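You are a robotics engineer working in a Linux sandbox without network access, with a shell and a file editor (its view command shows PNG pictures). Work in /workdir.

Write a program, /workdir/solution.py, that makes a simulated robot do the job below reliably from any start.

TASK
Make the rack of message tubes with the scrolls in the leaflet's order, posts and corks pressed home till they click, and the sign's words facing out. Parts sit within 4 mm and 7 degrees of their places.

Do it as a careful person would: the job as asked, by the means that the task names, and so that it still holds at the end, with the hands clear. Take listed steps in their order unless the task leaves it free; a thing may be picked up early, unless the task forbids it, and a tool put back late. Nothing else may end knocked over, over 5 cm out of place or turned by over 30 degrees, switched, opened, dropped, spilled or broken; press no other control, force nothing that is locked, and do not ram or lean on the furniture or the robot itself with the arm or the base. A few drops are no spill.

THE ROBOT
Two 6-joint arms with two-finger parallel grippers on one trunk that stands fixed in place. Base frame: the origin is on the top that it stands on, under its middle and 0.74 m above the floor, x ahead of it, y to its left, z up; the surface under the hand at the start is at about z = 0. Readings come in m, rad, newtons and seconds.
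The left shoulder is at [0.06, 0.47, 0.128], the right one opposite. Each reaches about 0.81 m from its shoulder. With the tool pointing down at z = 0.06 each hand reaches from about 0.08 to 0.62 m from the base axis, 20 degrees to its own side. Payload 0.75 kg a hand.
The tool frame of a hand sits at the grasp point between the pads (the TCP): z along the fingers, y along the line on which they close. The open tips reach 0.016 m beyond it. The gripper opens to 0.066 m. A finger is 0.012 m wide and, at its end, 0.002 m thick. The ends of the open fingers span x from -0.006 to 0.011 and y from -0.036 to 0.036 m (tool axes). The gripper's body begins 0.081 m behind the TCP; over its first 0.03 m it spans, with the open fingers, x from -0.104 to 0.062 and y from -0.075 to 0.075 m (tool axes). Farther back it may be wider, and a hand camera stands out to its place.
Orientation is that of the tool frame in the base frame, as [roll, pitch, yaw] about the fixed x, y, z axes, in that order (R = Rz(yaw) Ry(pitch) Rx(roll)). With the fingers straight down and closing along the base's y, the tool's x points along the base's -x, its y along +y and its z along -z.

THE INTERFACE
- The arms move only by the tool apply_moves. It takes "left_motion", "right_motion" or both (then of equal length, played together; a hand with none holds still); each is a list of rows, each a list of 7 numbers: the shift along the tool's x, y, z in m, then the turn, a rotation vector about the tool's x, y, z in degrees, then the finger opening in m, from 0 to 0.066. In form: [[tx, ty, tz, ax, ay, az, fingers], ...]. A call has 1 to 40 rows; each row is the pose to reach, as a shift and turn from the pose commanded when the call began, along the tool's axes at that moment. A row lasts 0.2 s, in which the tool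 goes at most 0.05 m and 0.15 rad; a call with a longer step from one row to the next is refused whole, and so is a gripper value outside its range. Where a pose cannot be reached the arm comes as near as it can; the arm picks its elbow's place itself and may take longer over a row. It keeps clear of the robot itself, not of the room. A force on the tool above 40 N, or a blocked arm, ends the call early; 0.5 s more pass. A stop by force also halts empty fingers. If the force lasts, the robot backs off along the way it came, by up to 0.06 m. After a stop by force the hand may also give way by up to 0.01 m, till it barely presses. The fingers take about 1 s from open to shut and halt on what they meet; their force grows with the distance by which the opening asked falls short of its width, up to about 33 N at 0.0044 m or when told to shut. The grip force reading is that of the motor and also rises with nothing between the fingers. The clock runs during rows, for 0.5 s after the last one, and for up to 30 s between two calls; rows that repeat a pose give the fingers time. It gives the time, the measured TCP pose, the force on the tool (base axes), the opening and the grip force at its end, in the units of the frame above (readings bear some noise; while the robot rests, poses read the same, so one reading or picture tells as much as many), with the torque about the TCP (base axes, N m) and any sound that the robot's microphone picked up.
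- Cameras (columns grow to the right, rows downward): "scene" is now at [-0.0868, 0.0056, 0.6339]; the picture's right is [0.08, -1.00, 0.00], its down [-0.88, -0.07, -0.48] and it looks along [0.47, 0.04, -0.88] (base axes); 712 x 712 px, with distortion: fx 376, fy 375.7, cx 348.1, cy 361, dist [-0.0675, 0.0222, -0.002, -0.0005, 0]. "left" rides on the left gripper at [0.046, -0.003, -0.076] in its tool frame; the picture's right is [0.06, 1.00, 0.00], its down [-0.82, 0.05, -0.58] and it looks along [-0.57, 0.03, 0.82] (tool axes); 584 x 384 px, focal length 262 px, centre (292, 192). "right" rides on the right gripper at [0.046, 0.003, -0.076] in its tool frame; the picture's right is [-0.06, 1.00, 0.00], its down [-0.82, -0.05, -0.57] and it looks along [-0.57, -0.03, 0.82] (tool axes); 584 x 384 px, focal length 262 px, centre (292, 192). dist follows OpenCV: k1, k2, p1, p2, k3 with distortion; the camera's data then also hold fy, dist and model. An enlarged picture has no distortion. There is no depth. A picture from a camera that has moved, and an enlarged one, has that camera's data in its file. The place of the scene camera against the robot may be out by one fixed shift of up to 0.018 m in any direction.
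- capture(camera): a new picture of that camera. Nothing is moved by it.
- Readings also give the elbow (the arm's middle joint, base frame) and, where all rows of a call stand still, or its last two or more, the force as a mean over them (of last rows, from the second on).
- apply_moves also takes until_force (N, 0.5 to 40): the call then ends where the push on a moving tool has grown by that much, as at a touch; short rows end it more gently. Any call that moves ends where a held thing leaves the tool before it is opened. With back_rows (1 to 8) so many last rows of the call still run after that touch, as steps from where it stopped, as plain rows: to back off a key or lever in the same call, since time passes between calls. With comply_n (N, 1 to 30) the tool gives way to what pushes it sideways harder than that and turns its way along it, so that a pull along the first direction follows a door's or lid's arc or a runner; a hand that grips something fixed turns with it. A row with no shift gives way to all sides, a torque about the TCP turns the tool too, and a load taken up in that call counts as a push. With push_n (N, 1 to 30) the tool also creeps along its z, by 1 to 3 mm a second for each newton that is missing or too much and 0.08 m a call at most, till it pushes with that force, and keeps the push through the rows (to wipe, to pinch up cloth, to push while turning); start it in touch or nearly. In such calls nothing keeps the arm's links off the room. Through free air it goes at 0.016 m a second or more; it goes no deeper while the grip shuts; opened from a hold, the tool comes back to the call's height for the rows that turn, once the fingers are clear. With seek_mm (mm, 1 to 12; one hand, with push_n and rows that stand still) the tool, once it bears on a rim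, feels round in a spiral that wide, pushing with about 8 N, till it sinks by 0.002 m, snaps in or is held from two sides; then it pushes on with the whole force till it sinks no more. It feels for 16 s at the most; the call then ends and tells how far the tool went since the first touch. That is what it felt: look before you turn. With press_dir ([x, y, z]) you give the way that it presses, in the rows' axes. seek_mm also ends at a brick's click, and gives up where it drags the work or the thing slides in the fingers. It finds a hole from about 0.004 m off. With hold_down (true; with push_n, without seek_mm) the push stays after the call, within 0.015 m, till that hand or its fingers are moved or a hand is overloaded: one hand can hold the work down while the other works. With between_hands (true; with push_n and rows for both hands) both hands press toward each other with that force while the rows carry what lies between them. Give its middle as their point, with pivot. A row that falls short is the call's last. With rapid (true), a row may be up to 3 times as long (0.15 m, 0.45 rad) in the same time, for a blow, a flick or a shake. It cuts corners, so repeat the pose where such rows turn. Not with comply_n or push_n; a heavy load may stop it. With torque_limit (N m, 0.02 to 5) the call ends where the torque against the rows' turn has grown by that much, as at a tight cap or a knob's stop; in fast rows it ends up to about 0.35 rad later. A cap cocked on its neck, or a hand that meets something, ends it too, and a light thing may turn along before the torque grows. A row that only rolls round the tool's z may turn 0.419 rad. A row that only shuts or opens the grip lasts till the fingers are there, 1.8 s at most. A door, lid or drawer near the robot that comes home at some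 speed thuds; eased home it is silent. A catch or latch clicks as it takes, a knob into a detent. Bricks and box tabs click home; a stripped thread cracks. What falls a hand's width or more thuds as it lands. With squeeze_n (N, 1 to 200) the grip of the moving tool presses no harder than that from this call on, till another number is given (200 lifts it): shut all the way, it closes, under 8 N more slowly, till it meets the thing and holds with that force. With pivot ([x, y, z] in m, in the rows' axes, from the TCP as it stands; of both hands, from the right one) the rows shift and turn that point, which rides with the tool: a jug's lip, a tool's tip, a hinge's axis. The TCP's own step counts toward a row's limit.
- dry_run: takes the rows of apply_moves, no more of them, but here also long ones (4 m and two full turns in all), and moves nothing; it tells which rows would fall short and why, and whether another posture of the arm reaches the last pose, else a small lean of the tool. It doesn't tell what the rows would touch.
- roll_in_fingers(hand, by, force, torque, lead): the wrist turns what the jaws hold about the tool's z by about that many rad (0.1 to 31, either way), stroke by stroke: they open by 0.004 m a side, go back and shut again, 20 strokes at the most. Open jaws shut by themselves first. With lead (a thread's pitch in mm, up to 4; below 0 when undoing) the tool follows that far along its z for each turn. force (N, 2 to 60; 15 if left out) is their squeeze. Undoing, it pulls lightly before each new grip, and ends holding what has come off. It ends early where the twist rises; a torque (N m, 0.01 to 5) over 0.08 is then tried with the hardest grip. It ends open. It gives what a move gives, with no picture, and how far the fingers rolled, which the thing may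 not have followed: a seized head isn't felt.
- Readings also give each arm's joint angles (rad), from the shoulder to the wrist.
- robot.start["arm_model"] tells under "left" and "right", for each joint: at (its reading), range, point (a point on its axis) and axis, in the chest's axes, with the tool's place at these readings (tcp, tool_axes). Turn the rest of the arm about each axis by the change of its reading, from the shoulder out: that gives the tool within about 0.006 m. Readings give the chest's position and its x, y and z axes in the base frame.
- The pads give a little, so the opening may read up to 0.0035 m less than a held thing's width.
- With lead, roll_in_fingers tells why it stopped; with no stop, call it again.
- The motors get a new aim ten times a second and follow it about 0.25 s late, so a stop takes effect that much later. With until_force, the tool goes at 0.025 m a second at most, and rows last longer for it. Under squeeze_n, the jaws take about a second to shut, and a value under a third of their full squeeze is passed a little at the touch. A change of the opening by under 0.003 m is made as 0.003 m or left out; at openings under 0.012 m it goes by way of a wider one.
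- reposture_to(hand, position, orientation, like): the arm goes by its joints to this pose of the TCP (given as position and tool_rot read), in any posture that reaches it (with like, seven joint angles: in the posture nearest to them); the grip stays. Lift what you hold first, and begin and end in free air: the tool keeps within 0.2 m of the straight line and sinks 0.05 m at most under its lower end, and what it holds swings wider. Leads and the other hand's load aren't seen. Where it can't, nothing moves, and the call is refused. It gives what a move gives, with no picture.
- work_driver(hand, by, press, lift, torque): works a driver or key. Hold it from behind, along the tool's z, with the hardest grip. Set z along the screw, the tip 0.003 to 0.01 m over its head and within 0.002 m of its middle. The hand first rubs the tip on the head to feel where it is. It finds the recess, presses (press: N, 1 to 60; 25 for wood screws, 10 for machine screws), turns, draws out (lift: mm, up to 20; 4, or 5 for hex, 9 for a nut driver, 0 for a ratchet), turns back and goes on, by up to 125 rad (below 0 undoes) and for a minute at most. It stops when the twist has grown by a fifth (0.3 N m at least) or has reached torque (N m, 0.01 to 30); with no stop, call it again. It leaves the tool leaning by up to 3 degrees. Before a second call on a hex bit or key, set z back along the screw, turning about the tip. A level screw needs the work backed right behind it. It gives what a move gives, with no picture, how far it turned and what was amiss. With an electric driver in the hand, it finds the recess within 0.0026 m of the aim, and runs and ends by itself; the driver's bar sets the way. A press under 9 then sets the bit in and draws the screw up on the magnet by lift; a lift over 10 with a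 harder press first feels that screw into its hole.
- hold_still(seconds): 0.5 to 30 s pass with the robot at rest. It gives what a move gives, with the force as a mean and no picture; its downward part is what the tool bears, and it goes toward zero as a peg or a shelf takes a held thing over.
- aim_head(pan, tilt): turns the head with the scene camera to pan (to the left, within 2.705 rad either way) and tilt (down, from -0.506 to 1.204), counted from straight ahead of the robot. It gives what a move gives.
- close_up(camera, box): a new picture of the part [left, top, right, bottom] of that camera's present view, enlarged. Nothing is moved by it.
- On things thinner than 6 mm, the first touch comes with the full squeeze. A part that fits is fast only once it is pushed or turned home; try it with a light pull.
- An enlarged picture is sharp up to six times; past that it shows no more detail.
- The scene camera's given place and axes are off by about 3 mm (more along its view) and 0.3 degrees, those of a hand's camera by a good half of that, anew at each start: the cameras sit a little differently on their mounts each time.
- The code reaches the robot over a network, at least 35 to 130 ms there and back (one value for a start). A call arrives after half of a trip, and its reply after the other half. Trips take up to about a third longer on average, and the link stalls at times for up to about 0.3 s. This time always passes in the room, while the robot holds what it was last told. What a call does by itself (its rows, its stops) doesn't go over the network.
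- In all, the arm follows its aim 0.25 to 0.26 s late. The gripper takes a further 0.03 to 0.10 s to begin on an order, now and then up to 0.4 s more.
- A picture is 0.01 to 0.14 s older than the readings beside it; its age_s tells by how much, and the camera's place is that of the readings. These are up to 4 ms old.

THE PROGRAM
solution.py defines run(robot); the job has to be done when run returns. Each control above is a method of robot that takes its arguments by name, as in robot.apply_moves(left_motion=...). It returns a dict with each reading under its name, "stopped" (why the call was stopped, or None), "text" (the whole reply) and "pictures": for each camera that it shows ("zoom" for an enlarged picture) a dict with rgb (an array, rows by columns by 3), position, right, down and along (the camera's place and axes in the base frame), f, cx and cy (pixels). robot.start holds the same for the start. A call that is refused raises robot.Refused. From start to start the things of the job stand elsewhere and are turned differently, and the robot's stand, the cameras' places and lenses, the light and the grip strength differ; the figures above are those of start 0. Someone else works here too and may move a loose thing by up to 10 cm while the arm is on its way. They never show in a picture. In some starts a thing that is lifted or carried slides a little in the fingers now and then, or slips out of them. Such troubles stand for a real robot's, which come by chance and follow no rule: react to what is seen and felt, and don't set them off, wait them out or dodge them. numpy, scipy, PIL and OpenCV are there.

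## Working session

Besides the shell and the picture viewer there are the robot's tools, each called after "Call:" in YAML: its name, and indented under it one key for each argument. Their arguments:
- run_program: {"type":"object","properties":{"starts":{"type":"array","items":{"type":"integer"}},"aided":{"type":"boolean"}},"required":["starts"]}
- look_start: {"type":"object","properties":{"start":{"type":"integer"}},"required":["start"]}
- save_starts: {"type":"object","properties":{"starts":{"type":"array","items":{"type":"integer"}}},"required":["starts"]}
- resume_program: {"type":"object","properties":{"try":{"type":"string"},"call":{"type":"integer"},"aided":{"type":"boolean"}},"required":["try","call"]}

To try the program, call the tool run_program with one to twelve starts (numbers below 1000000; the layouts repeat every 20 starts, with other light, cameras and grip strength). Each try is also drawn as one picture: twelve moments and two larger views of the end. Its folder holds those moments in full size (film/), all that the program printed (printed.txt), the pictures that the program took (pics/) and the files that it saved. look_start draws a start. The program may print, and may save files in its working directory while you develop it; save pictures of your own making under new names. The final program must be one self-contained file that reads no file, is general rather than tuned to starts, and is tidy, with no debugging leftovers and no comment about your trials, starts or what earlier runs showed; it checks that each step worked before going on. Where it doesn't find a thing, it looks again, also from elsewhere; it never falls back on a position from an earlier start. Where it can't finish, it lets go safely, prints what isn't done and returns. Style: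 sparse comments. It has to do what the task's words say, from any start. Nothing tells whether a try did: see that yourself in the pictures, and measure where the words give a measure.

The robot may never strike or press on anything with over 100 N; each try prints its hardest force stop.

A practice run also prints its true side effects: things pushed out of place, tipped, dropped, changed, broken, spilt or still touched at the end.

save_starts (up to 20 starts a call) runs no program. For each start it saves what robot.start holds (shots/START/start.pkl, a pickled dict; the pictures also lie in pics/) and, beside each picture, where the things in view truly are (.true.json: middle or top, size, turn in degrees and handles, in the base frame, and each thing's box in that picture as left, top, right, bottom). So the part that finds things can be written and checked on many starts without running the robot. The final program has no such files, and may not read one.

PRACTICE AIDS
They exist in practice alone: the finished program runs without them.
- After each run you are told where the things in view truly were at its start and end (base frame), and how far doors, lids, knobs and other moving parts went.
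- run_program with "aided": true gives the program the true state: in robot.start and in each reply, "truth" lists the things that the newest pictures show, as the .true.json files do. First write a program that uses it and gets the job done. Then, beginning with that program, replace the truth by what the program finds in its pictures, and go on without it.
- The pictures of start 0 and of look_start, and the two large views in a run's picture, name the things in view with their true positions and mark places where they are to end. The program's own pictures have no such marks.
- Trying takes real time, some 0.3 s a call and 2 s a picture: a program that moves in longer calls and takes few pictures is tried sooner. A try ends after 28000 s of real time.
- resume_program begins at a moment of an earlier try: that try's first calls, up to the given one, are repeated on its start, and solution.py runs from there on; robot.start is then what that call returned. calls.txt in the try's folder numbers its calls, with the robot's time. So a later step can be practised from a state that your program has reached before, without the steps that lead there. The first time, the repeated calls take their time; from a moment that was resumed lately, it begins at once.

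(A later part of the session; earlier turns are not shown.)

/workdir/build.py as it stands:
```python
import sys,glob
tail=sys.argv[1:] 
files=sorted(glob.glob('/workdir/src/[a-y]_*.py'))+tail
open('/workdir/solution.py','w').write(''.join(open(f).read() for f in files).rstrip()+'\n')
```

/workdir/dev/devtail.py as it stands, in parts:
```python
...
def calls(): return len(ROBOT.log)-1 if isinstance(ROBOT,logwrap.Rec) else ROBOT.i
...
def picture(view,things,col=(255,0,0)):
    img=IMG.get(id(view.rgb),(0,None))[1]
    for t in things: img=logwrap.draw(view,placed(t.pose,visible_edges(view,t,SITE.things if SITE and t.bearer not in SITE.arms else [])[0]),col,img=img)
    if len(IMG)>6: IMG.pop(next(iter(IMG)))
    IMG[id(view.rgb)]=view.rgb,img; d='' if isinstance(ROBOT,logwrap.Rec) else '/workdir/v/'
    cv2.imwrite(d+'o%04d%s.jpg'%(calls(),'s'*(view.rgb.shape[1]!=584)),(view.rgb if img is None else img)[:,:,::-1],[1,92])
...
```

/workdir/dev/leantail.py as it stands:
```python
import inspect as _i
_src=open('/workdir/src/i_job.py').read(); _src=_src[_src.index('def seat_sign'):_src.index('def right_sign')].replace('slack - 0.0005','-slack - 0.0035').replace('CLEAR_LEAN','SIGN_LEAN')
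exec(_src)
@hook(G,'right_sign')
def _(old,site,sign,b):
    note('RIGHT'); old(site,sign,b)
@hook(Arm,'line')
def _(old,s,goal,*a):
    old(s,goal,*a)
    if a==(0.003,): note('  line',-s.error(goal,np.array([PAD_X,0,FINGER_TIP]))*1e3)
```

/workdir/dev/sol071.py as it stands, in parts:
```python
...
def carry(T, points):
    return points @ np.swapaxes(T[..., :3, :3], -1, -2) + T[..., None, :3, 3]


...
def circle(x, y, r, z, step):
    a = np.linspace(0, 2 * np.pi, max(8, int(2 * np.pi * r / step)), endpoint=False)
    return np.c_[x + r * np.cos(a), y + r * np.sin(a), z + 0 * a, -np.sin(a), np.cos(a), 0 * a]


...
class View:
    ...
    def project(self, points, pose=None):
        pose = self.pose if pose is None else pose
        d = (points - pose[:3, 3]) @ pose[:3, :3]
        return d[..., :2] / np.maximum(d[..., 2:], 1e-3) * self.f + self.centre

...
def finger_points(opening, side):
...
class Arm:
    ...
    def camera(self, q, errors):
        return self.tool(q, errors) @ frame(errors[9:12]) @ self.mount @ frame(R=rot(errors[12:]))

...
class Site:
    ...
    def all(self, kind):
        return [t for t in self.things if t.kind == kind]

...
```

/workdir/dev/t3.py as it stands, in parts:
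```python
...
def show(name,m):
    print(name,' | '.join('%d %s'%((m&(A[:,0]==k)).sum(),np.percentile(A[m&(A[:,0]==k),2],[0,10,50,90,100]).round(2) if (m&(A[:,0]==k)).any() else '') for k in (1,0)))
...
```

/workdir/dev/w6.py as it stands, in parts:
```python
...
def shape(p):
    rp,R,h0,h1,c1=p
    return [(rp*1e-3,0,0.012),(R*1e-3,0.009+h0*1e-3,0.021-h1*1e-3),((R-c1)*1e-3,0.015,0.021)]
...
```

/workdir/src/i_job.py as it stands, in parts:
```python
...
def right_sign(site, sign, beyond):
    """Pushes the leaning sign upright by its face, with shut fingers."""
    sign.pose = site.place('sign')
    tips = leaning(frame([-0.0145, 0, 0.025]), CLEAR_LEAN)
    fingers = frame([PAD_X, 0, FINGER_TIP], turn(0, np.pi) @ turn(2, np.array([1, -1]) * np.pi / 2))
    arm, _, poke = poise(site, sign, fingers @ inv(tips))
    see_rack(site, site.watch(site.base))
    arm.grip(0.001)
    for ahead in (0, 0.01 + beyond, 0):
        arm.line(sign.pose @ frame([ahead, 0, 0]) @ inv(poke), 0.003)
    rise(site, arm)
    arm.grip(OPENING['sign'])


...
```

Call:
resume_program:
  try: "073_start311"
  call: 644
  aided: true

```text
start 311: the program ran to its end; ended at 1014 s after 80 calls; force stops 0; side effects: none; picture: runs/075_start311/film.png
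truly, at the start (base frame, m): rack top plate middle [0.27, -0.035, 0.021], turned -90.0 degrees; message tube middle [0.523, 0.303, 0.053], turned -154.0 degrees; pink message scroll middle [0.437, -0.342, 0.046], turned -90.0 degrees; message tube middle [0.369, 0.281, 0.053], turned 28.0 degrees; yellow message scroll middle [0.437, -0.201, 0.046], turned -90.0 degrees; message tube middle [0.517, 0.244, 0.053], turned -106.0 degrees; green message scroll middle [0.437, -0.389, 0.046], turned -90.0 degrees; message tube middle [0.493, -0.043, 0.053], turned -8.0 degrees; blue message scroll middle [0.437, -0.248, 0.046], turned -90.0 degrees; message tube middle [0.333, 0.154, 0.053], turned -38.0 degrees; purple message scroll middle [0.437, -0.295, 0.046], turned -90.0 degrees; rack sign middle [0.27, -0.275, 0.025], turned -90.0 degrees; rack post middle [0.216, -0.149, 0.019], turned 97.0 degrees; rack post middle [0.279, 0.13, 0.019], turned 19.0 degrees; cork stopper middle [0.454, 0.379, 0.011], turned -13.0 degrees; cork stopper middle [0.384, 0.218, 0.021], turned 80.0 degrees
truly, at the end (base frame, m): rack top plate middle [0.39, -0.034, 0.069], turned -90.0 degrees; message tube middle [0.39, 0.046, 0.063], turned 147.0 degrees; pink message scroll middle [0.387, 0.044, 0.057], turned -45.0 degrees; message tube middle [0.389, 0.006, 0.063], turned 8.0 degrees; yellow message scroll middle [0.39, 0.004, 0.057], turned -70.0 degrees; message tube middle [0.389, -0.075, 0.063], turned -146.0 degrees; green message scroll middle [0.387, -0.034, 0.057], turned -56.0 degrees; message tube middle [0.389, -0.115, 0.063], turned -2.0 degrees; blue message scroll middle [0.388, -0.077, 0.057], turned -90.0 degrees; message tube middle [0.389, -0.034,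 0.063], turned -50.0 degrees; purple message scroll middle [0.388, -0.116, 0.057], turned -80.0 degrees; rack sign middle [0.356, -0.034, 0.035], turned -90.0 degrees; rack post middle [0.39, 0.076, 0.051], turned -107.0 degrees; rack post middle [0.39, -0.144, 0.051], turned 123.0 degrees; cork stopper middle [0.389, 0.006, 0.107], turned 7.0 degrees; cork stopper middle [0.39, 0.046, 0.107], turned 61.0 degrees
```

```bash
cd /workdir && grep -v ' fit ' runs/075_start311/notes.txt | tail -22 | cut -c1-120
```

```text
[49]   faces [ 0.  24.8]
[50]   grip 12.5 12.6
[52] LETGO sign [-4.9  4.2 23. ]
[54]   grip 12.5 12.9
[57]   faces [18.7 18.7]
[57] INSPECT sign 1 -6.26
[57] RECOVER
[59]   grip 20.9 20.9
[63]   faces [18.7 18.4]
[63] INSPECT sign 1 -6.42
[63] RIGHT
[68]   grip 1 0
[69]   line [ 1.1  0.5  1.1  3.1 -1.8 -3.1]
[70]   line [ 0.4  0.5  2.3 -0.4 -0.1  1.3]
[71]   line [ 0.2 -0.7 -2.9 -5.9 -1.6  2.8]
[73]   grip 12.5 12
[75]   faces [ 0.1 24.9]
[75] INSPECT sign 0 49.7
[75] RECOVER
[80]   faces [25.  24.9]
[80] INSPECT sign 1 0.0629
[80] RECOVER
```

Call:
resume_program:
  try: "073_start315"
  call: 729
  aided: true

```text
start 315: the program ran to its end; ended at 1278 s after 129 calls; force stops 0; side effects: none; picture: runs/076_start315/film.png
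truly, at the start (base frame, m): rack top plate middle [0.27, -0.035, 0.021], turned -90.0 degrees; message tube middle [0.491, 0.279, 0.053], turned 70.0 degrees; pink message scroll middle [0.437, -0.342, 0.046], turned -90.0 degrees; message tube middle [0.333, 0.416, 0.012], turned 0.0 degrees; yellow message scroll middle [0.437, -0.201, 0.046], turned -90.0 degrees; message tube middle [0.506, 0.419, 0.012], turned 177.0 degrees; green message scroll middle [0.437, -0.389, 0.046], turned -90.0 degrees; message tube middle [0.506, 0.08, 0.053], turned 3.0 degrees; blue message scroll middle [0.437, -0.248, 0.046], turned -90.0 degrees; message tube middle [0.346, 0.153, 0.053], turned 57.0 degrees; purple message scroll middle [0.437, -0.295, 0.046], turned -90.0 degrees; rack sign middle [0.27, -0.275, 0.025], turned -90.0 degrees; rack post middle [0.185, 0.257, 0.013], turned -137.0 degrees; rack post middle [0.206, 0.191, 0.019], turned 131.0 degrees; cork stopper middle [0.318, 0.27, 0.021], turned 149.0 degrees; cork stopper middle [0.51, 0.202, 0.021], turned 34.0 degrees
truly, at the end (base frame, m): rack top plate middle [0.391, -0.036, 0.069], turned -90.0 degrees; message tube middle [0.39, -0.076, 0.063], turned 19.0 degrees; pink message scroll middle [0.391, 0.044, 0.057], turned -37.0 degrees; message tube middle [0.391, 0.004, 0.063], turned -154.0 degrees; yellow message scroll middle [0.392, 0.005, 0.057], turned -60.0 degrees; message tube middle [0.392, 0.043, 0.063], turned 8.0 degrees; green message scroll middle [0.391, -0.035, 0.057], turned -46.0 degrees; message tube middle [0.391, -0.115, 0.063], turned -23.0 degrees; blue message scroll middle [0.391, -0.075, 0.057], turned -82.0 degrees; message tube middle [0.391, -0.036, 0.063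], turned 46.0 degrees; purple message scroll middle [0.392, -0.114, 0.057], turned -95.0 degrees; rack sign middle [0.357, -0.036, 0.035], turned -90.0 degrees; rack post middle [0.39, -0.146, 0.051], turned 53.0 degrees; rack post middle [0.391, 0.074, 0.051], turned -56.0 degrees; cork stopper middle [0.392, 0.043, 0.107], turned 130.0 degrees; cork stopper middle [0.391, 0.004, 0.107], turned 3.0 degrees
```

```bash
cd /workdir && grep -v ' fit \|peck' runs/076_start315/notes.txt | tail -42 | cut -c1-100; sed -i 's/frame(\[-0.0145, 0, 0.025\])/frame([-0.0145, 0, 0.023])/' src/i_job.py; python3 build.py dev/devtail.py dev/leantail.py
```

```text
[46] ENTERED 0
[50] ENTER sign right tilt 9
[54]   sink 1 [ 1.1 -0.7  0.4 -1.  -3.1 -0. ] push 2.2 snap
[54] ENTERED 1
[59]   grip 0 4.3
[63]   sink 4 [  0.6  -0.    0.3 -13.    4.8  -2.3] push 5.4 snap
[64]   grip 0 3.8
[67]   faces [24.2  2. ]
[70]   faces [24.1 23.6]
[73]   faces [24.3 24.4]
[76]   faces [24.3 24.2]
[79]   faces [24.7 23.8]
[82]   faces [24.6 23.4]
[83]   grip 12.5 12.6
[85] LETGO sign [-3.6 -6.4 20.4]
[87]   grip 12.5 12.8
[90]   faces [17.7 17.5]
[90] INSPECT sign 1 -7.43
[90] RECOVER
[92]   grip 20.8 20.8
[96]   faces [17.8 17.6]
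[96] INSPECT sign 1 -7.28
[96] RIGHT
[101]   grip 1 0
[102]   line [ 0.9  0.3 -0.   3.1 -6.2 -0.1]
[103]   line [ 0.  -0.4 -0.1 -3.9  0.3  5.5]
[104]   line [ 1.3  1.2 -0.9 -0.8 -4.   0.4]
[106]   grip 12.5 12
[108]   faces [17.6 17.5]
[108] INSPECT sign 1 -7.5
[108] RECOVER
[113]   faces [18.  17.8]
[113] INSPECT sign 1 -7.11
[113] RIGHT
[118]   grip 1 0
[119]   line [ 1.6  0.2 -0.4 -5.2 -4.7 -0.6]
[120]   line [ 0.1  1.  -0.  -2.5  0.7  1.2]
[121]   line [ 1.3  0.3 -2.6 -4.2 -3.9 -0.2]
[123]   grip 12.5 12
[125]   faces [24.1 24.2]
[125] INSPECT sign 1 -0.831
[125] RECOVER
```

```bash
cd /workdir && cat >> dev/leantail.py <<'E'
    if a==(0.003,):
        sg=SITE.all('sign')[0]; v=View(SITE.robot('capture',camera=s.side)['pictures'][s.side],s.camera(s.joints,s.errors)); picture(v,[sg,SITE.base])
        img=IMG[id(v.rgb)][1].copy(); k=img.shape[1]/584
        for p in v.project(carry(s.pose,np.vstack([finger_points(s.width,q) for q in (1,-1)]))): cv2.circle(img,tuple(((p+.5)*k).astype(int).tolist()),1,(0,255,0),-1)
        cv2.imwrite('tip%03d.png'%calls(),img[:,:,::-1])
E
python3 build.py dev/devtail.py dev/leantail.py
```

```text
(no output)
```

Call:
resume_program:
  try: "073_start315"
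  call: 729
  aided: true

```text
start 315: the program ran to its end; ended at 1214 s after 83 calls; force stops 0; side effects: none; picture: runs/077_start315/film.png
truly, at the start (base frame, m): rack top plate middle [0.27, -0.035, 0.021], turned -90.0 degrees; message tube middle [0.491, 0.279, 0.053], turned 70.0 degrees; pink message scroll middle [0.437, -0.342, 0.046], turned -90.0 degrees; message tube middle [0.333, 0.416, 0.012], turned 0.0 degrees; yellow message scroll middle [0.437, -0.201, 0.046], turned -90.0 degrees; message tube middle [0.506, 0.419, 0.012], turned 177.0 degrees; green message scroll middle [0.437, -0.389, 0.046], turned -90.0 degrees; message tube middle [0.506, 0.08, 0.053], turned 3.0 degrees; blue message scroll middle [0.437, -0.248, 0.046], turned -90.0 degrees; message tube middle [0.346, 0.153, 0.053], turned 57.0 degrees; purple message scroll middle [0.437, -0.295, 0.046], turned -90.0 degrees; rack sign middle [0.27, -0.275, 0.025], turned -90.0 degrees; rack post middle [0.185, 0.257, 0.013], turned -137.0 degrees; rack post middle [0.206, 0.191, 0.019], turned 131.0 degrees; cork stopper middle [0.318, 0.27, 0.021], turned 149.0 degrees; cork stopper middle [0.51, 0.202, 0.021], turned 34.0 degrees
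truly, at the end (base frame, m): rack top plate middle [0.388, -0.035, 0.069], turned -90.0 degrees; message tube middle [0.387, -0.075, 0.063], turned 20.0 degrees; pink message scroll middle [0.387, 0.046, 0.057], turned -36.0 degrees; message tube middle [0.388, 0.005, 0.063], turned -153.0 degrees; yellow message scroll middle [0.389, 0.006, 0.057], turned -59.0 degrees; message tube middle [0.388, 0.044, 0.063], turned 8.0 degrees; green message scroll middle [0.388, -0.034, 0.057], turned -46.0 degrees; message tube middle [0.389, -0.114, 0.063], turned -23.0 degrees; blue message scroll middle [0.387, -0.074, 0.057], turned -82.0 degrees; message tube middle [0.387, -0.035, 0.063], turned 47.0 degrees; purple message scroll middle [0.389, -0.113, 0.057], turned -95.0 degrees; rack sign middle [0.354, -0.035, 0.035], turned -90.0 degrees; rack post middle [0.388, -0.145, 0.051], turned 54.0 degrees; rack post middle [0.387, 0.075, 0.051], turned -56.0 degrees; cork stopper middle [0.388, 0.044, 0.107], turned 131.0 degrees; cork stopper middle [0.388, 0.005, 0.107], turned 4.0 degrees
```

```bash
cd /workdir && grep -v 'peck' runs/077_start315/notes.txt | tail -22 | cut -c1-100; grep -A12 'RIGHT' runs/076_start315/notes.txt | grep fit; python3 - <<'E'
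import glob,cv2,sys
sys.path.insert(0,'dev'); import logwrap
ims=[cv2.imread(f)[:,:,::-1] for f in sorted(glob.glob('runs/077_start315/tip*'))[:2]]; print(ims[0].shape)
k=ims[0].shape[1]/584
logwrap.show([cv2.resize(i[int(20*k):int(260*k),int(170*k):int(410*k)],(720,720),interpolation=cv2.INTER_CUBIC) for i in ims],2)
E
```

```text
[58]   fit base r5 [0.1 0.1 0.2 0.2 3.2 0.1] 0.63 
[58]   faces [ 7.8 17.9]
[58] INSPECT sign 0 20.1
[58] RECOVER
[63]   fit base r5 [ 0.1  0.   0.2 -0.1  2.2 -0.1] 0.716 
[63]   faces [18.5 18.4]
[63] INSPECT sign 1 -6.55
[63] RIGHT
[67]   fit base r5 [-0.1 -0.2  0.3 -0.2  0.5 -0.3] 0.467 
[68]   grip 1 0
[69]   line [ 0.8 -0.4  0.4 -1.1 -3.9 -4.3]
[71]   line [ 0.4  0.8 -0.8  2.9  1.1  0.1]
[73]   line [ 0.9 -1.8 -1.5 -4.2 -4.  -5.6]
[76]   grip 12.5 12
[78]   fit base r5 [-0.   0.1  0.4  0.3  2.9  0.4] 0.652 
[78]   faces [ 2.  23.9]
[78] INSPECT sign 0 43.8
[78] RECOVER
[83]   fit base r5 [ 0.2  0.   0.2 -0.1  2.1 -0.1] 0.725 
[83]   faces [24.7 24.6]
[83] INSPECT sign 1 -0.323
[83] RECOVER
[100]   fit base r5 [-0.   0.1  0.3 -0.4  0.6  0.5] 0.476 
[108]   fit base r5 [ 0.2 -0.1 -0.  -0.8  2.9 -0.4] 0.642 
[113]   fit base r5 [-0.1  0.   0.2 -1.   3.1 -0. ] 0.749 
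[117]   fit base r5 [ 0.   0.1  0.2 -0.   0.4  0.9] 0.48 
[125]   fit base r5 [-0.1 -0.1  0.2 -0.8  2.6 -0.9] 0.668 
(384, 584, 3)
```

View /workdir/v/a.png

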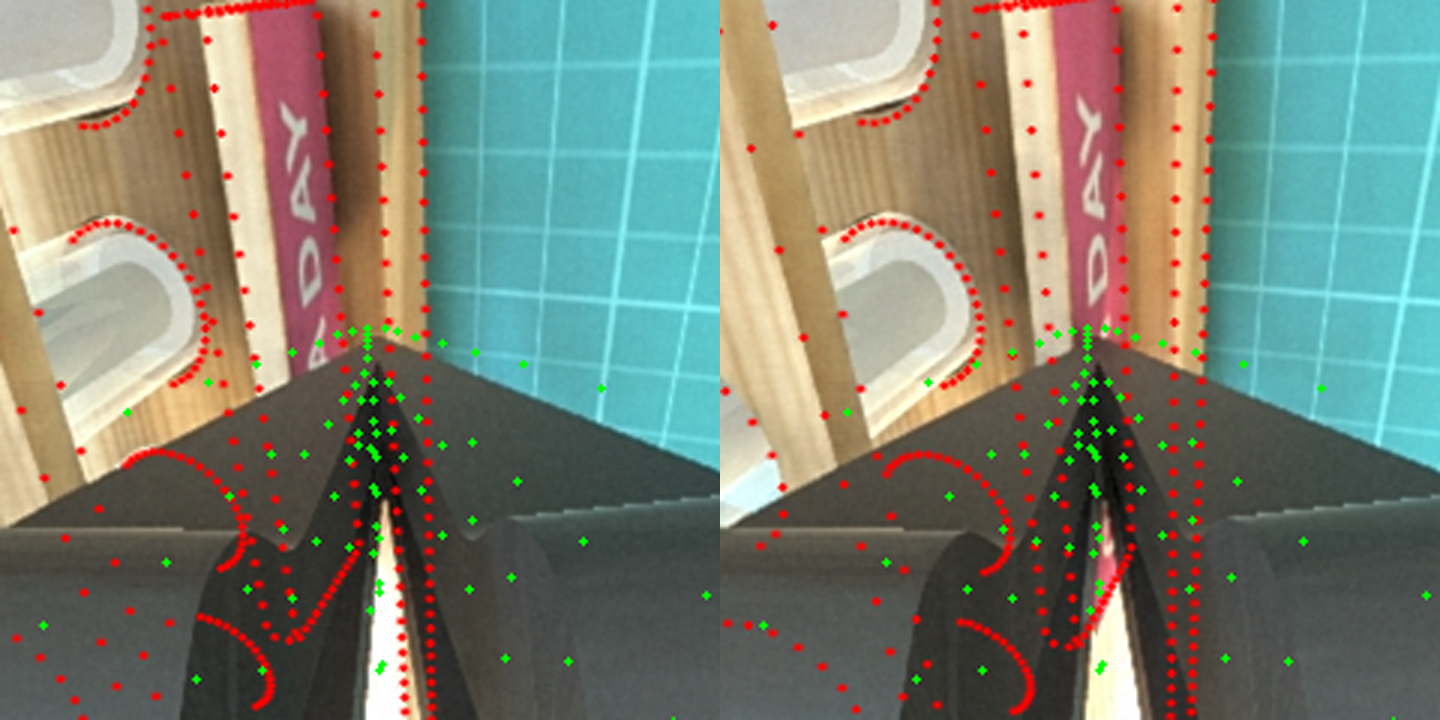

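```bash
cd /workdir; ls; wc -l src/*.py; cat dev/resume.txt; cat dev/leantail.py; grep -n "def right_sign" -A48 src/i_job.py
```

```text
build.py
dev
mont.py
pics
runs
shots
solution.py
src
src_bak_019
src_bak_021
src_bak_024
src_bak_027
src_bak_048
src_bak_056
src_bak_059
src_bak_067
src_bak_071
src_old
start0
tab.py
v
   124 src/a_geometry.py
   177 src/b_things.py
   217 src/c_view.py
   407 src/d_find.py
   281 src/e_arm.py
   188 src/f_plan.py
   232 src/g_site.py
   220 src/h_hands.py
   430 src/i_job.py
  2276 total
/workdir/runs/070_start260/state20_831.pkl
/workdir/runs/070_start262/state20_864.pkl
/workdir/runs/073_start311/state20_644.pkl
/workdir/runs/073_start315/state20_729.pkl
import inspect as _i
_src=open('/workdir/src/i_job.py').read(); _src=_src[_src.index('def seat_sign'):_src.index('def right_sign')].replace('slack - 0.0005','-slack - 0.0035').replace('CLEAR_LEAN','SIGN_LEAN')
exec(_src)
@hook(G,'right_sign')
def _(old,site,sign,b):
    note('RIGHT'); old(site,sign,b)
@hook(Arm,'line')
def _(old,s,goal,*a):
    old(s,goal,*a)
    if a==(0.003,): note('  line',-s.error(goal,np.array([PAD_X,0,FINGER_TIP]))*1e3)
    if a==(0.003,):
        sg=SITE.all('sign')[0]; v=View(SITE.robot('capture',camera=s.side)['pictures'][s.side],s.camera(s.joints,s.errors)); picture(v,[sg,SITE.base])
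        img=IMG[id(v.rgb)][1].copy(); k=img.shape[1]/584
        for p in v.project(carry(s.pose,np.vstack([finger_points(s.width,q) for q in (1,-1)]))): cv2.circle(img,tuple(((p+.5)*k).astype(int).tolist()),1,(0,255,0),-1)
        cv2.imwrite('tip%03d.png'%calls(),img[:,:,::-1])
274:def right_sign(site, sign, beyond):
275-    """Pushes the leaning sign upright by its face, with shut fingers."""
276-    sign.pose = site.place('sign')
277-    tips = leaning(frame([-0.0145, 0, 0.023]), CLEAR_LEAN)
278-    fingers = frame([PAD_X, 0, FINGER_TIP], turn(0, np.pi) @ turn(2, np.array([1, -1]) * np.pi / 2))
279-    arm, _, poke = poise(site, sign, fingers @ inv(tips))
280-    see_rack(site, site.watch(site.base))
281-    arm.grip(0.001)
282-    for ahead in (0, 0.01 + beyond, 0):
283-        arm.line(sign.pose @ frame([ahead, 0, 0]) @ inv(poke), 0.003)
284-    rise(site, arm)
285-    arm.grip(OPENING['sign'])
286-
287-
288-MOUNT = {'post': mount_post, 'plate': mount_plate, 'tube': mount_tube, 'scroll': mount_scroll, 'cork': mount_cork,
289-         'sign': mount_sign}
290-RESEAT = {'tube': seat_tube, 'sign': mount_sign}
291-
292-
293-def inspect(site, part, y):
294-    """Whether the part is to be seen at its place, and by how much it stands proud or askew there."""
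295-    views = site.watch(part, site.base)
296-    see_rack(site, views)
297-    part.pose = place = site.place(part.kind, y)
298-    if part.kind == 'sign':
299-        face = sign_faces(views[-1], place)
300-        part.pose = leaning(place @ frame([0.002, 0, min(np.ptp(face), SLOT_DEPTH) / 2]), SIGN_LEAN)
301-        # A sign that leans toward the camera looks sunken.
302-        return face.min() > 0.012, max(2 * np.ptp(face), face.mean() - SIGN_SHOWS - 0.0005, key=abs)
303-    play = 0.003 if part.kind == 'scroll' else 0.001
304-    prior = prior_about(part, place, [play, play, 0.005], [0.05, 0.05, 0.01])
305-    there = refit(part, views, site.things, prior, 0.008) > enough(part, 0.44)
306-    if part.kind == 'cork' and views[-1].sees(part.at(z=part.length)):
307-        cap = carry(place, lattice(*[[-0.005, 0, 0.005]] * 2, [part.length + 0.002]))
308-        there = views[-1].sample(likeness(views[-1], 'wood'), views[-1].project(cap)).mean() > 0.25
309-    return there, part.at()[2] - place[2, 3]
310-
311-
312-def install(site, kind, y, hue=None):
313-    """Mounts a part, and works on it till it is seen to be seated or heard to click."""
314-    if kind == 'scroll' and not site.mounted('tube', y):
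315-        install(site, 'tube', y)
316-    for round_ in range(4):
317-        if not site.mounted(kind, y):
318-            MOUNT[kind](site, fetch(site, kind, hue, approach(site, kind, y), CARE[kind]), y)
319-        part, snaps = site.mounted(kind, y), kind in ('post', 'cork')
320-        if snaps and site.robot.clicked:
321-            break
322-        there, proud = inspect(site, part, y)
```

```bash
cd /workdir; cat src/i_job.py
```

```text
# ---------------------------------------------------------------- the steps

SCROLL_DEPTH, SIGN_HALF, SIGN_LEAN, SIGN_SKEW = 0.042, SOLIDS['sign'][0][0][1], 9 * DEG, 5 * DEG
# At this lean the far side of the fingers is upright, and clear of the plate.
CLEAR_LEAN = 22 * DEG
SIGN_SHOWS = SOLIDS['sign'][0][2] - SLOT_DEPTH + 0.0005
# How much it matters that the hand is upright.
CARE = {'post': 5, 'plate': 3, 'tube': 2, 'scroll': 1, 'cork': 5, 'sign': 3}
# A part that is off by more than this is gripped anew.
AMISS = {'post': 0.007, 'plate': 0.004, 'tube': 0.004, 'scroll': 0.004, 'cork': 0.007, 'sign': 0.003}


def leaning(pose, angle, height=0.0):
    """The pose tipped toward the robot, about its point at that height."""
    return pose @ frame(UP * height, turn(1, -angle)) @ frame(-UP * height)


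def cornered(place, side, depth=0.0, slide=0.004, skew=SIGN_SKEW):
    """The leaning sign, skewed so that its corner on one side is at that depth, and that far from the slot's end."""
    corner = frame([0, side * SIGN_HALF, 0])
    skewed = frame([0, -side * slide, 0], turn(0, -side * skew))
    return leaning(lifted(place, SLOT_DEPTH - depth), SIGN_LEAN) @ corner @ skewed @ inv(corner)


def approach(site, kind, y):
    """The last pose in which such a part is held."""
    if kind == 'scroll':
        return lifted(site.place('tube', y), 0.085 - SCROLL_DEPTH)
    if kind == 'sign':
        return cornered(site.place('sign'), -1)
    return site.place(kind, y)


def see_rack(site, views):
    base = site.base
    base.pose = levelled(base.pose, MAT_TOP)
    if (refit(base, views, site.things, weights([0.003, 0.003, 0.0004], [0.002, 0.002, 0.015]), 0.005) < 0.45
            and refit(base, views, site.things, weights([0.01, 0.01, 0.0004], [0.002, 0.002, 0.06]), 0.016) < 0.37):
        raise Setback('the base is not where it was')


def see_tube(site, views, y):
    """The pose of the mouth of the tube in that pocket; tubes lean a little."""
    tube = site.mounted('tube', y)
    tube.pose = site.place('tube', y)
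    pivot = tube.pose @ frame([0, 0, 0.027])
    refit(tube, views, site.things, prior_about(tube, pivot, [0.0008, 0.0008, 0.0006], [0.025, 0.025, 0.01]), 0.004)
    return tube.pose @ frame([0, 0, tube.length])


def offer(site, arm, pose, gap):
    """Holds the part over its place, and measures both it and the rack."""
    views = bring(site, arm, pose, gap, CARE[arm.held.kind], [site.base])
    see_rack(site, views)
    return views


def spiral(spread, looks, pecks):
    """For each look, the shifts at which to feel for an opening."""
    k = np.arange(looks * pecks)
    return (spread * np.sqrt(k) * [np.cos(2.4 * k), np.sin(2.4 * k)]).T.reshape(looks, pecks, 2)


def enter(arm, mouth, depth, shifts, run_up=True):
    """Pecks about the pose at which the held thing meets its opening, till it goes in by that depth."""
    foot = arm.held.seat
    mouth = alike(arm.held.kind, mouth, arm.held.pose)
    bias = np.zeros(6)
    # Pecks that stop short of the opening show where the joints come to rest.
    for gain in (0.7, 0.4) if run_up else ():
        arm.peck(lifted(nudged(mouth, -bias), 0.004) @ inv(foot), run_up)
        bias += gain * offset(arm.held.pose, mouth) * [1, 1, 0, 0, 0, 1]
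    for shift in np.pad(shifts, ((0, 0), (0, 4))):
        arm.peck(lifted(nudged(mouth, shift - bias), -0.003) @ inv(foot), run_up)
        short = arm.sink(lifted(mouth, -depth) @ inv(foot), foot[:3, 3], 3.0)
        if short < 0.0015:
            return True
        if short > depth + 0.005:
            break
        bias += 0.25 * (offset(arm.held.pose, mouth) - shift) * [1, 1, 0, 0, 0, 1]
    return False


def press(arm, about, track, forces, floor=0.0):
    """Pushes down ever harder, till the part clicks or the point that pushes has slipped under the floor."""
    for force in forces:
        if arm.robot.clicked or (arm.pose @ np.r_[about, 1])[2] < floor:
            break
        try:
            arm.bear(force, about, track)
        except Setback:
            if arm.lost:
                raise


def poise(site, thing, pokes):
    """Brings a hand to just above the best of these poses of the thing in the tool frame; gives arm, tool and pose."""
    cost, tools = site.space(thing).rate(site.arms, thing, thing.pose, pokes, 8)
    if not np.isfinite(cost).any():
        raise Setback('no room to push the %s' % thing.kind)
    a, h = np.unravel_index(cost.argmin(), cost.shape)
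    arm, tool = site.arms[a], tools[a, h]
    arm.opening = OPENING[thing.kind]
    come_over(site, arm, tool)
    arm.line(lifted(tool, 0.02))
    return arm, tool, pokes[h]


def tamp(site, thing, y):
    """Presses on the part's top with shut fingers."""
    arm, tool, poke = poise(site, thing, pokes_for(thing.kind))
    tip = carry(poke, thing.length * UP[None])[0]
    before = thing.at(z=thing.length)
    see_thing(site, arm, thing)
    tool = frame(thing.at(z=thing.length) - before) @ tool
    arm.grip(0.001)
    arm.peck(lifted(tool, 0.001))
    arm.sink(lifted(tool, -0.010), tip, 2.0)
    if abs(arm.error(tool, tip)[2]) < 0.008:
        press(arm, tip, arm.pose, (8, 13, 16, 19, 22, 26), site.place(thing.kind, y)[2, 3] + thing.length - 0.005)
    arm.relax()
    rise(site, arm)
    arm.grip(OPENING[thing.kind])


def snap_in(site, arm, mouth, shifts, forces):
    """Sets a post or cork on its opening and presses on it; false where it didn't find the opening."""
    site.robot.heard = ''
    try:
        if enter(arm, mouth, 0.006, shifts):
            foot, entered = arm.held.seat[:3, 3], arm.pose
            press(arm, foot, holding(arm, mouth), forces)
            # The wrist yields sideways under the push; left so, it would drag the base along.
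            arm.line(lifted(entered, -arm.error(entered, foot)[2]))
        elif not site.robot.clicked:
            return False
    except Setback:
        if not site.robot.clicked:
            raise
    let_go(site, arm, site.base, mouth @ frame([0, 0, -0.007]))
    return True


def mount_post(site, arm, y):
    for shifts in spiral(0.0004, 7, 2):
        offer(site, arm, site.place('post', y), 0.028)
        if snap_in(site, arm, lifted(site.place('post', y), 0.010), shifts, (4, 9, 14, 17)):
            return
    raise Setback("the post didn't go over its stud")


def mount_plate(site, arm, y):
    for shifts in spiral(0.0003, 5, 5):
        offer(site, arm, site.place('plate'), 0.022)
        if enter(arm, lifted(site.place('plate'), 0.010), 0.009, shifts):
            return let_go(site, arm, site.base, site.place('plate'))
    raise Setback("the plate didn't go over the pins")


def mount_tube(site, arm, y):
    through = SEAT_HEIGHT['plate'] + 0.006 - TUBE_SEAT
    for shifts in spiral(0.0005, 5, 2):
        offer(site, arm, site.place('tube', y), through + 0.016)
        if enter(arm, lifted(site.place('tube', y), through), 0.006, shifts):
            arm.line(holding(arm, lifted(site.place('tube', y), POCKET_DEPTH + 0.008)), 0.008)
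            return seat_tube(site, arm, y)
    raise Setback("the tube didn't go through the plate")


def seat_tube(site, arm, y):
    """Finds the pocket for a tube that is through the plate. It is not drawn back, as it might take the plate along."""
    for shifts in spiral(0.0008, 4, 2):
        if enter(arm, lifted(site.place('tube', y), POCKET_DEPTH), POCKET_DEPTH - 0.001, shifts, run_up=False):
            break
        arm.relax()
        see_rack(site, see_hold(site, arm, site.base))
    arm.sink(lifted(arm.pose, -0.006), np.zeros(3), 2.0)
    let_go(site, arm, site.base, site.place('tube', y))


def mount_scroll(site, arm, y):
    for shifts in spiral(0.0007, 5, 2):
        mouth = see_tube(site, offer(site, arm, approach(site, 'scroll', y), SCROLL_DEPTH + 0.025), y)
        if enter(arm, mouth, 0.006, shifts):
            deep = holding(arm, mouth @ frame([0, 0, -SCROLL_DEPTH]))
            arm.line(deep, 0.008)
            if abs(arm.error(deep, np.zeros(3))[2]) < 0.006:
                return let_go(site, arm, site.base, site.place('scroll', y))
    site.mounted('tube', y).rest_on(None, site.place('tube', y) @ FLIPS['tube'])
    raise Setback("the scroll didn't go into its tube, which may be upside down")


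def mount_cork(site, arm, y):
    for shifts in spiral(0.0004, 5, 3):
        mouth = see_tube(site, offer(site, arm, site.place('cork', y), 0.035), y)
        if (inv(arm.held.seat) @ [PAD_X, 0, FINGER_TIP, 1])[2] < 0.0065:
            put_back(site, arm)
            raise Setback('the cork sat so deep in the fingers that they would have met the tube')
        if snap_in(site, arm, mouth, shifts, (4, 7)):
            return
    raise Setback("the cork didn't go into its tube")


def mount_sign(site, arm, y):
    """The hand fits beside the plate only if it leans, so the sign goes in aslant, and by one corner first."""
    sign = arm.held

    def cost(side):
        pose = cornered(site.place('sign'), side)
        return site.space(sign).rate([arm], sign, pose, sign.seat[None], CARE['sign'])[0].item()

    # A miss turns the sign in the fingers, so each peck needs a new look.
    for shifts in spiral(0.0003, 12, 1):
        offer(site, arm, cornered(site.place('sign'), min(-1, 1, key=cost)), 0.018)
        side = min(-1, 1, key=cost)
        if enter(arm, cornered(site.place('sign'), side), SLOT_DEPTH, shifts) and seat_sign(site, arm, side):
            return
    raise Setback("the sign didn't go into its slot")


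def sign_faces(view, pose):
    """How high the sign's coloured face shows near each of its ends."""
    points = carry(pose, lattice([-0.0025], [-0.036, 0.036], np.arange(-0.01, 0.045, 0.0005)))
    return view.sample(likeness(view, 'sign'), view.project(points)).reshape(2, -1).sum(1) * 0.0005


def draw_back(site, arm):
    """Draws the rack by its sign to where the base lay before the work nudged it; false if the sign isn't down."""
    sign, goal = arm.held, arm.pose
    for round_ in range(8):
        views = site.watch(site.base)
        see_rack(site, views)
        proud = max(0, sign_faces(views[-1].unmasked(), sign.pose).max() - SIGN_SHOWS)
        way = offset(site.home, site.base.pose) * [1, 1, 0, 0, 0, 0.5]
        if proud > 0.002:
            if arm.sink(lifted(arm.pose, -proud), sign.seat[:3, 3], 4.0) > 0.002:
                break
        elif round_ < 5 and 0.0009 < norm(way * [1, 1, 0, 0, 0, 0.2]) < 0.015:
            goal = lifted(nudged(goal, way), arm.pose[2, 3] - goal[2, 3] - proud)
            arm.line(lifted(goal, -0.0015))
        else:
            return True
    return False


def seat_sign(site, arm, side):
    """Slides the corner up to the slot's end and pushes down, which turns the sign level in an eased grip."""
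    sign, place = arm.held, site.place('sign')
    place = place @ frame([(inv(place) @ sign.pose)[0, 3] - (inv(place) @ cornered(place, side, 0, 0))[0, 3], 0, 0])
    slide = 0.001
    for _ in range(4):
        arm.line(holding(arm, cornered(place, side, 0.0045, slide)), 0.002)
        gap = side * (inv(place) @ (cornered(place, side, 0.0045, 0) - sign.pose))[1, 3]
        if gap < 0.0002:
            break
        slide -= gap + 0.0003
    arm.grip(0, squeeze_n=10)
    level = cornered(place, side, SLOT_DEPTH + SIGN_HALF * SIGN_SKEW + 0.0005, 0)
    short = arm.sink(holding(arm, level), sign.seat[:3, 3], 8.0)
    arm.grip(0, squeeze_n=SQUEEZE['sign'])
    arm.relax()
    seated = arm.pose
    if short > 0.0021 or not draw_back(site, arm):
        return False
    place = levelled(arm.pose @ inv(seated), 0) @ place
    arm.grip(OPENING['sign'])
    slack = arm.opening / 2 - sign.radius
    arm.line(holding(arm, leaning(place @ frame([slack - 0.0005, 0, 0.0025]), CLEAR_LEAN, 0.023)), 0.002)
    arm.line(arm.pose @ frame([0, 0, -0.02]), 0.005)
    let_go(site, arm, site.base, site.place('sign'))
    return True


def right_sign(site, sign, beyond):
    """Pushes the leaning sign upright by its face, with shut fingers."""
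    sign.pose = site.place('sign')
    tips = leaning(frame([-0.0145, 0, 0.023]), CLEAR_LEAN)
    fingers = frame([PAD_X, 0, FINGER_TIP], turn(0, np.pi) @ turn(2, np.array([1, -1]) * np.pi / 2))
    arm, _, poke = poise(site, sign, fingers @ inv(tips))
    see_rack(site, site.watch(site.base))
    arm.grip(0.001)
    for ahead in (0, 0.01 + beyond, 0):
        arm.line(sign.pose @ frame([ahead, 0, 0]) @ inv(poke), 0.003)
    rise(site, arm)
    arm.grip(OPENING['sign'])


MOUNT = {'post': mount_post, 'plate': mount_plate, 'tube': mount_tube, 'scroll': mount_scroll, 'cork': mount_cork,
         'sign': mount_sign}
RESEAT = {'tube': seat_tube, 'sign': mount_sign}


def inspect(site, part, y):
    """Whether the part is to be seen at its place, and by how much it stands proud or askew there."""
    views = site.watch(part, site.base)
    see_rack(site, views)
    part.pose = place = site.place(part.kind, y)
    if part.kind == 'sign':
        face = sign_faces(views[-1], place)
        part.pose = leaning(place @ frame([0.002, 0, min(np.ptp(face), SLOT_DEPTH) / 2]), SIGN_LEAN)
        # A sign that leans toward the camera looks sunken.
        return face.min() > 0.012, max(2 * np.ptp(face), face.mean() - SIGN_SHOWS - 0.0005, key=abs)
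    play = 0.003 if part.kind == 'scroll' else 0.001
    prior = prior_about(part, place, [play, play, 0.005], [0.05, 0.05, 0.01])
    there = refit(part, views, site.things, prior, 0.008) > enough(part, 0.44)
    if part.kind == 'cork' and views[-1].sees(part.at(z=part.length)):
        cap = carry(place, lattice(*[[-0.005, 0, 0.005]] * 2, [part.length + 0.002]))
        there = views[-1].sample(likeness(views[-1], 'wood'), views[-1].project(cap)).mean() > 0.25
    return there, part.at()[2] - place[2, 3]


def install(site, kind, y, hue=None):
    """Mounts a part, and works on it till it is seen to be seated or heard to click."""
    if kind == 'scroll' and not site.mounted('tube', y):
        install(site, 'tube', y)
    for round_ in range(4):
        if not site.mounted(kind, y):
            MOUNT[kind](site, fetch(site, kind, hue, approach(site, kind, y), CARE[kind]), y)
        part, snaps = site.mounted(kind, y), kind in ('post', 'cork')
        if snaps and site.robot.clicked:
            break
        there, proud = inspect(site, part, y)
        if not there or abs(proud) > AMISS[kind]:
            withdraw(site)
            there, proud = inspect(site, part, y)
        if not there:
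            site.forget(part)
            raise Setback('the %s has left its place' % kind)
        if proud > AMISS[kind]:
            part.rest_on(site.base if kind == 'sign' else None, part.pose)
            _, found, arm, hold, _ = plan(site, [part], approach(site, kind, y))
            if found and kind in RESEAT:
                pick(site, arm, part, hold)
                RESEAT[kind](site, arm, y)
        elif kind == 'sign' and proud < -AMISS[kind]:
            right_sign(site, part, 0.0005 * round_)
        elif not snaps:
            break
        elif round_ < 3:
            tamp(site, part, y)
        elif abs(proud) < 0.0015:
            print('no click was heard, but the %s looks seated' % kind)
            break
    else:
        raise Setback("the %s isn't seated" % kind)
    part.pose = site.place(kind, y)
    if kind in ('post', 'plate'):
        site.base.riders.append(part)


def clear_behind(site):
    """Brings forward the parts that the finished rack would put out of reach."""
    if site.attempt > 3:
        return
    for arm in site.arms:
        if arm.held:
            put_back(site, arm)
    for thing in site.loose('tube') + site.loose('cork'):
        others = site.loose('tube') + site.loose('cork')
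        if site.space(*others, ahead=True).rate(site.arms, thing, thing.pose, holds_for(thing.kind))[0].min() > 3:
            move(site, [thing], None)


def withdraw(site):
    """Takes the hands out of the work, with what they still hold."""
    for arm in site.arms:
        if not arm.parked:
            arm.relax(6)
            if arm.lost:
                site.forget(arm.held)
                arm.held = None
            if not arm.held and arm.opening < arm.width:
                arm.grip(min(WIDE_OPEN, arm.width + 0.008))
            rise(site, arm)
            site.park(arm)
            arm.reset()


def persist(site, action, *arguments):
    """Tries the action till it works, looking at everything anew after each setback."""
    site.mishaps = []
    for site.attempt in range(6):
        try:
            if site.attempt:
                withdraw(site)
                site.survey()
            return action(site, *arguments)
        except SETBACKS as why:
            print('setback:', why)
            site.mishaps += [arm.pose for arm in site.arms if not arm.parked]
    raise Trouble('too many setbacks')


def steps(site):
    yield Site.survey,
    yield from ((install, 'post', y) for y in STUDS)
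    yield clear_behind,
    yield install, 'plate', 0.0
    yield from ((install, 'tube', y) for y in POCKETS[::-1])
    yield from ((install, 'scroll', y, hue) for y, hue in zip(POCKETS, site.hues))
    yield from ((install, 'cork', y) for y in POCKETS)
    yield install, 'sign', 0.0


def retire(site):
    """Leaves the hands empty and clear of the work."""
    for _ in range(3):
        try:
            withdraw(site)
            for arm in site.arms:
                if arm.held:
                    set_aside(site, arm)
                    site.park(arm)
            return
        except SETBACKS as why:
            print('setback:', why)


def run(robot):
    site, to_mount = Site(robot), dict(PARTS)
    try:
        site.orient()
        for action, *arguments in steps(site):
            persist(site, action, *arguments)
            if action is install:
                to_mount[arguments[0]] -= 1
    except (Trouble, *SETBACKS) as why:
        left = ', '.join('%d x %s' % (n, kind) for kind, n in to_mount.items() if n)
        print('not done: %s; still to mount: %s' % (why, left))
    retire(site)
```

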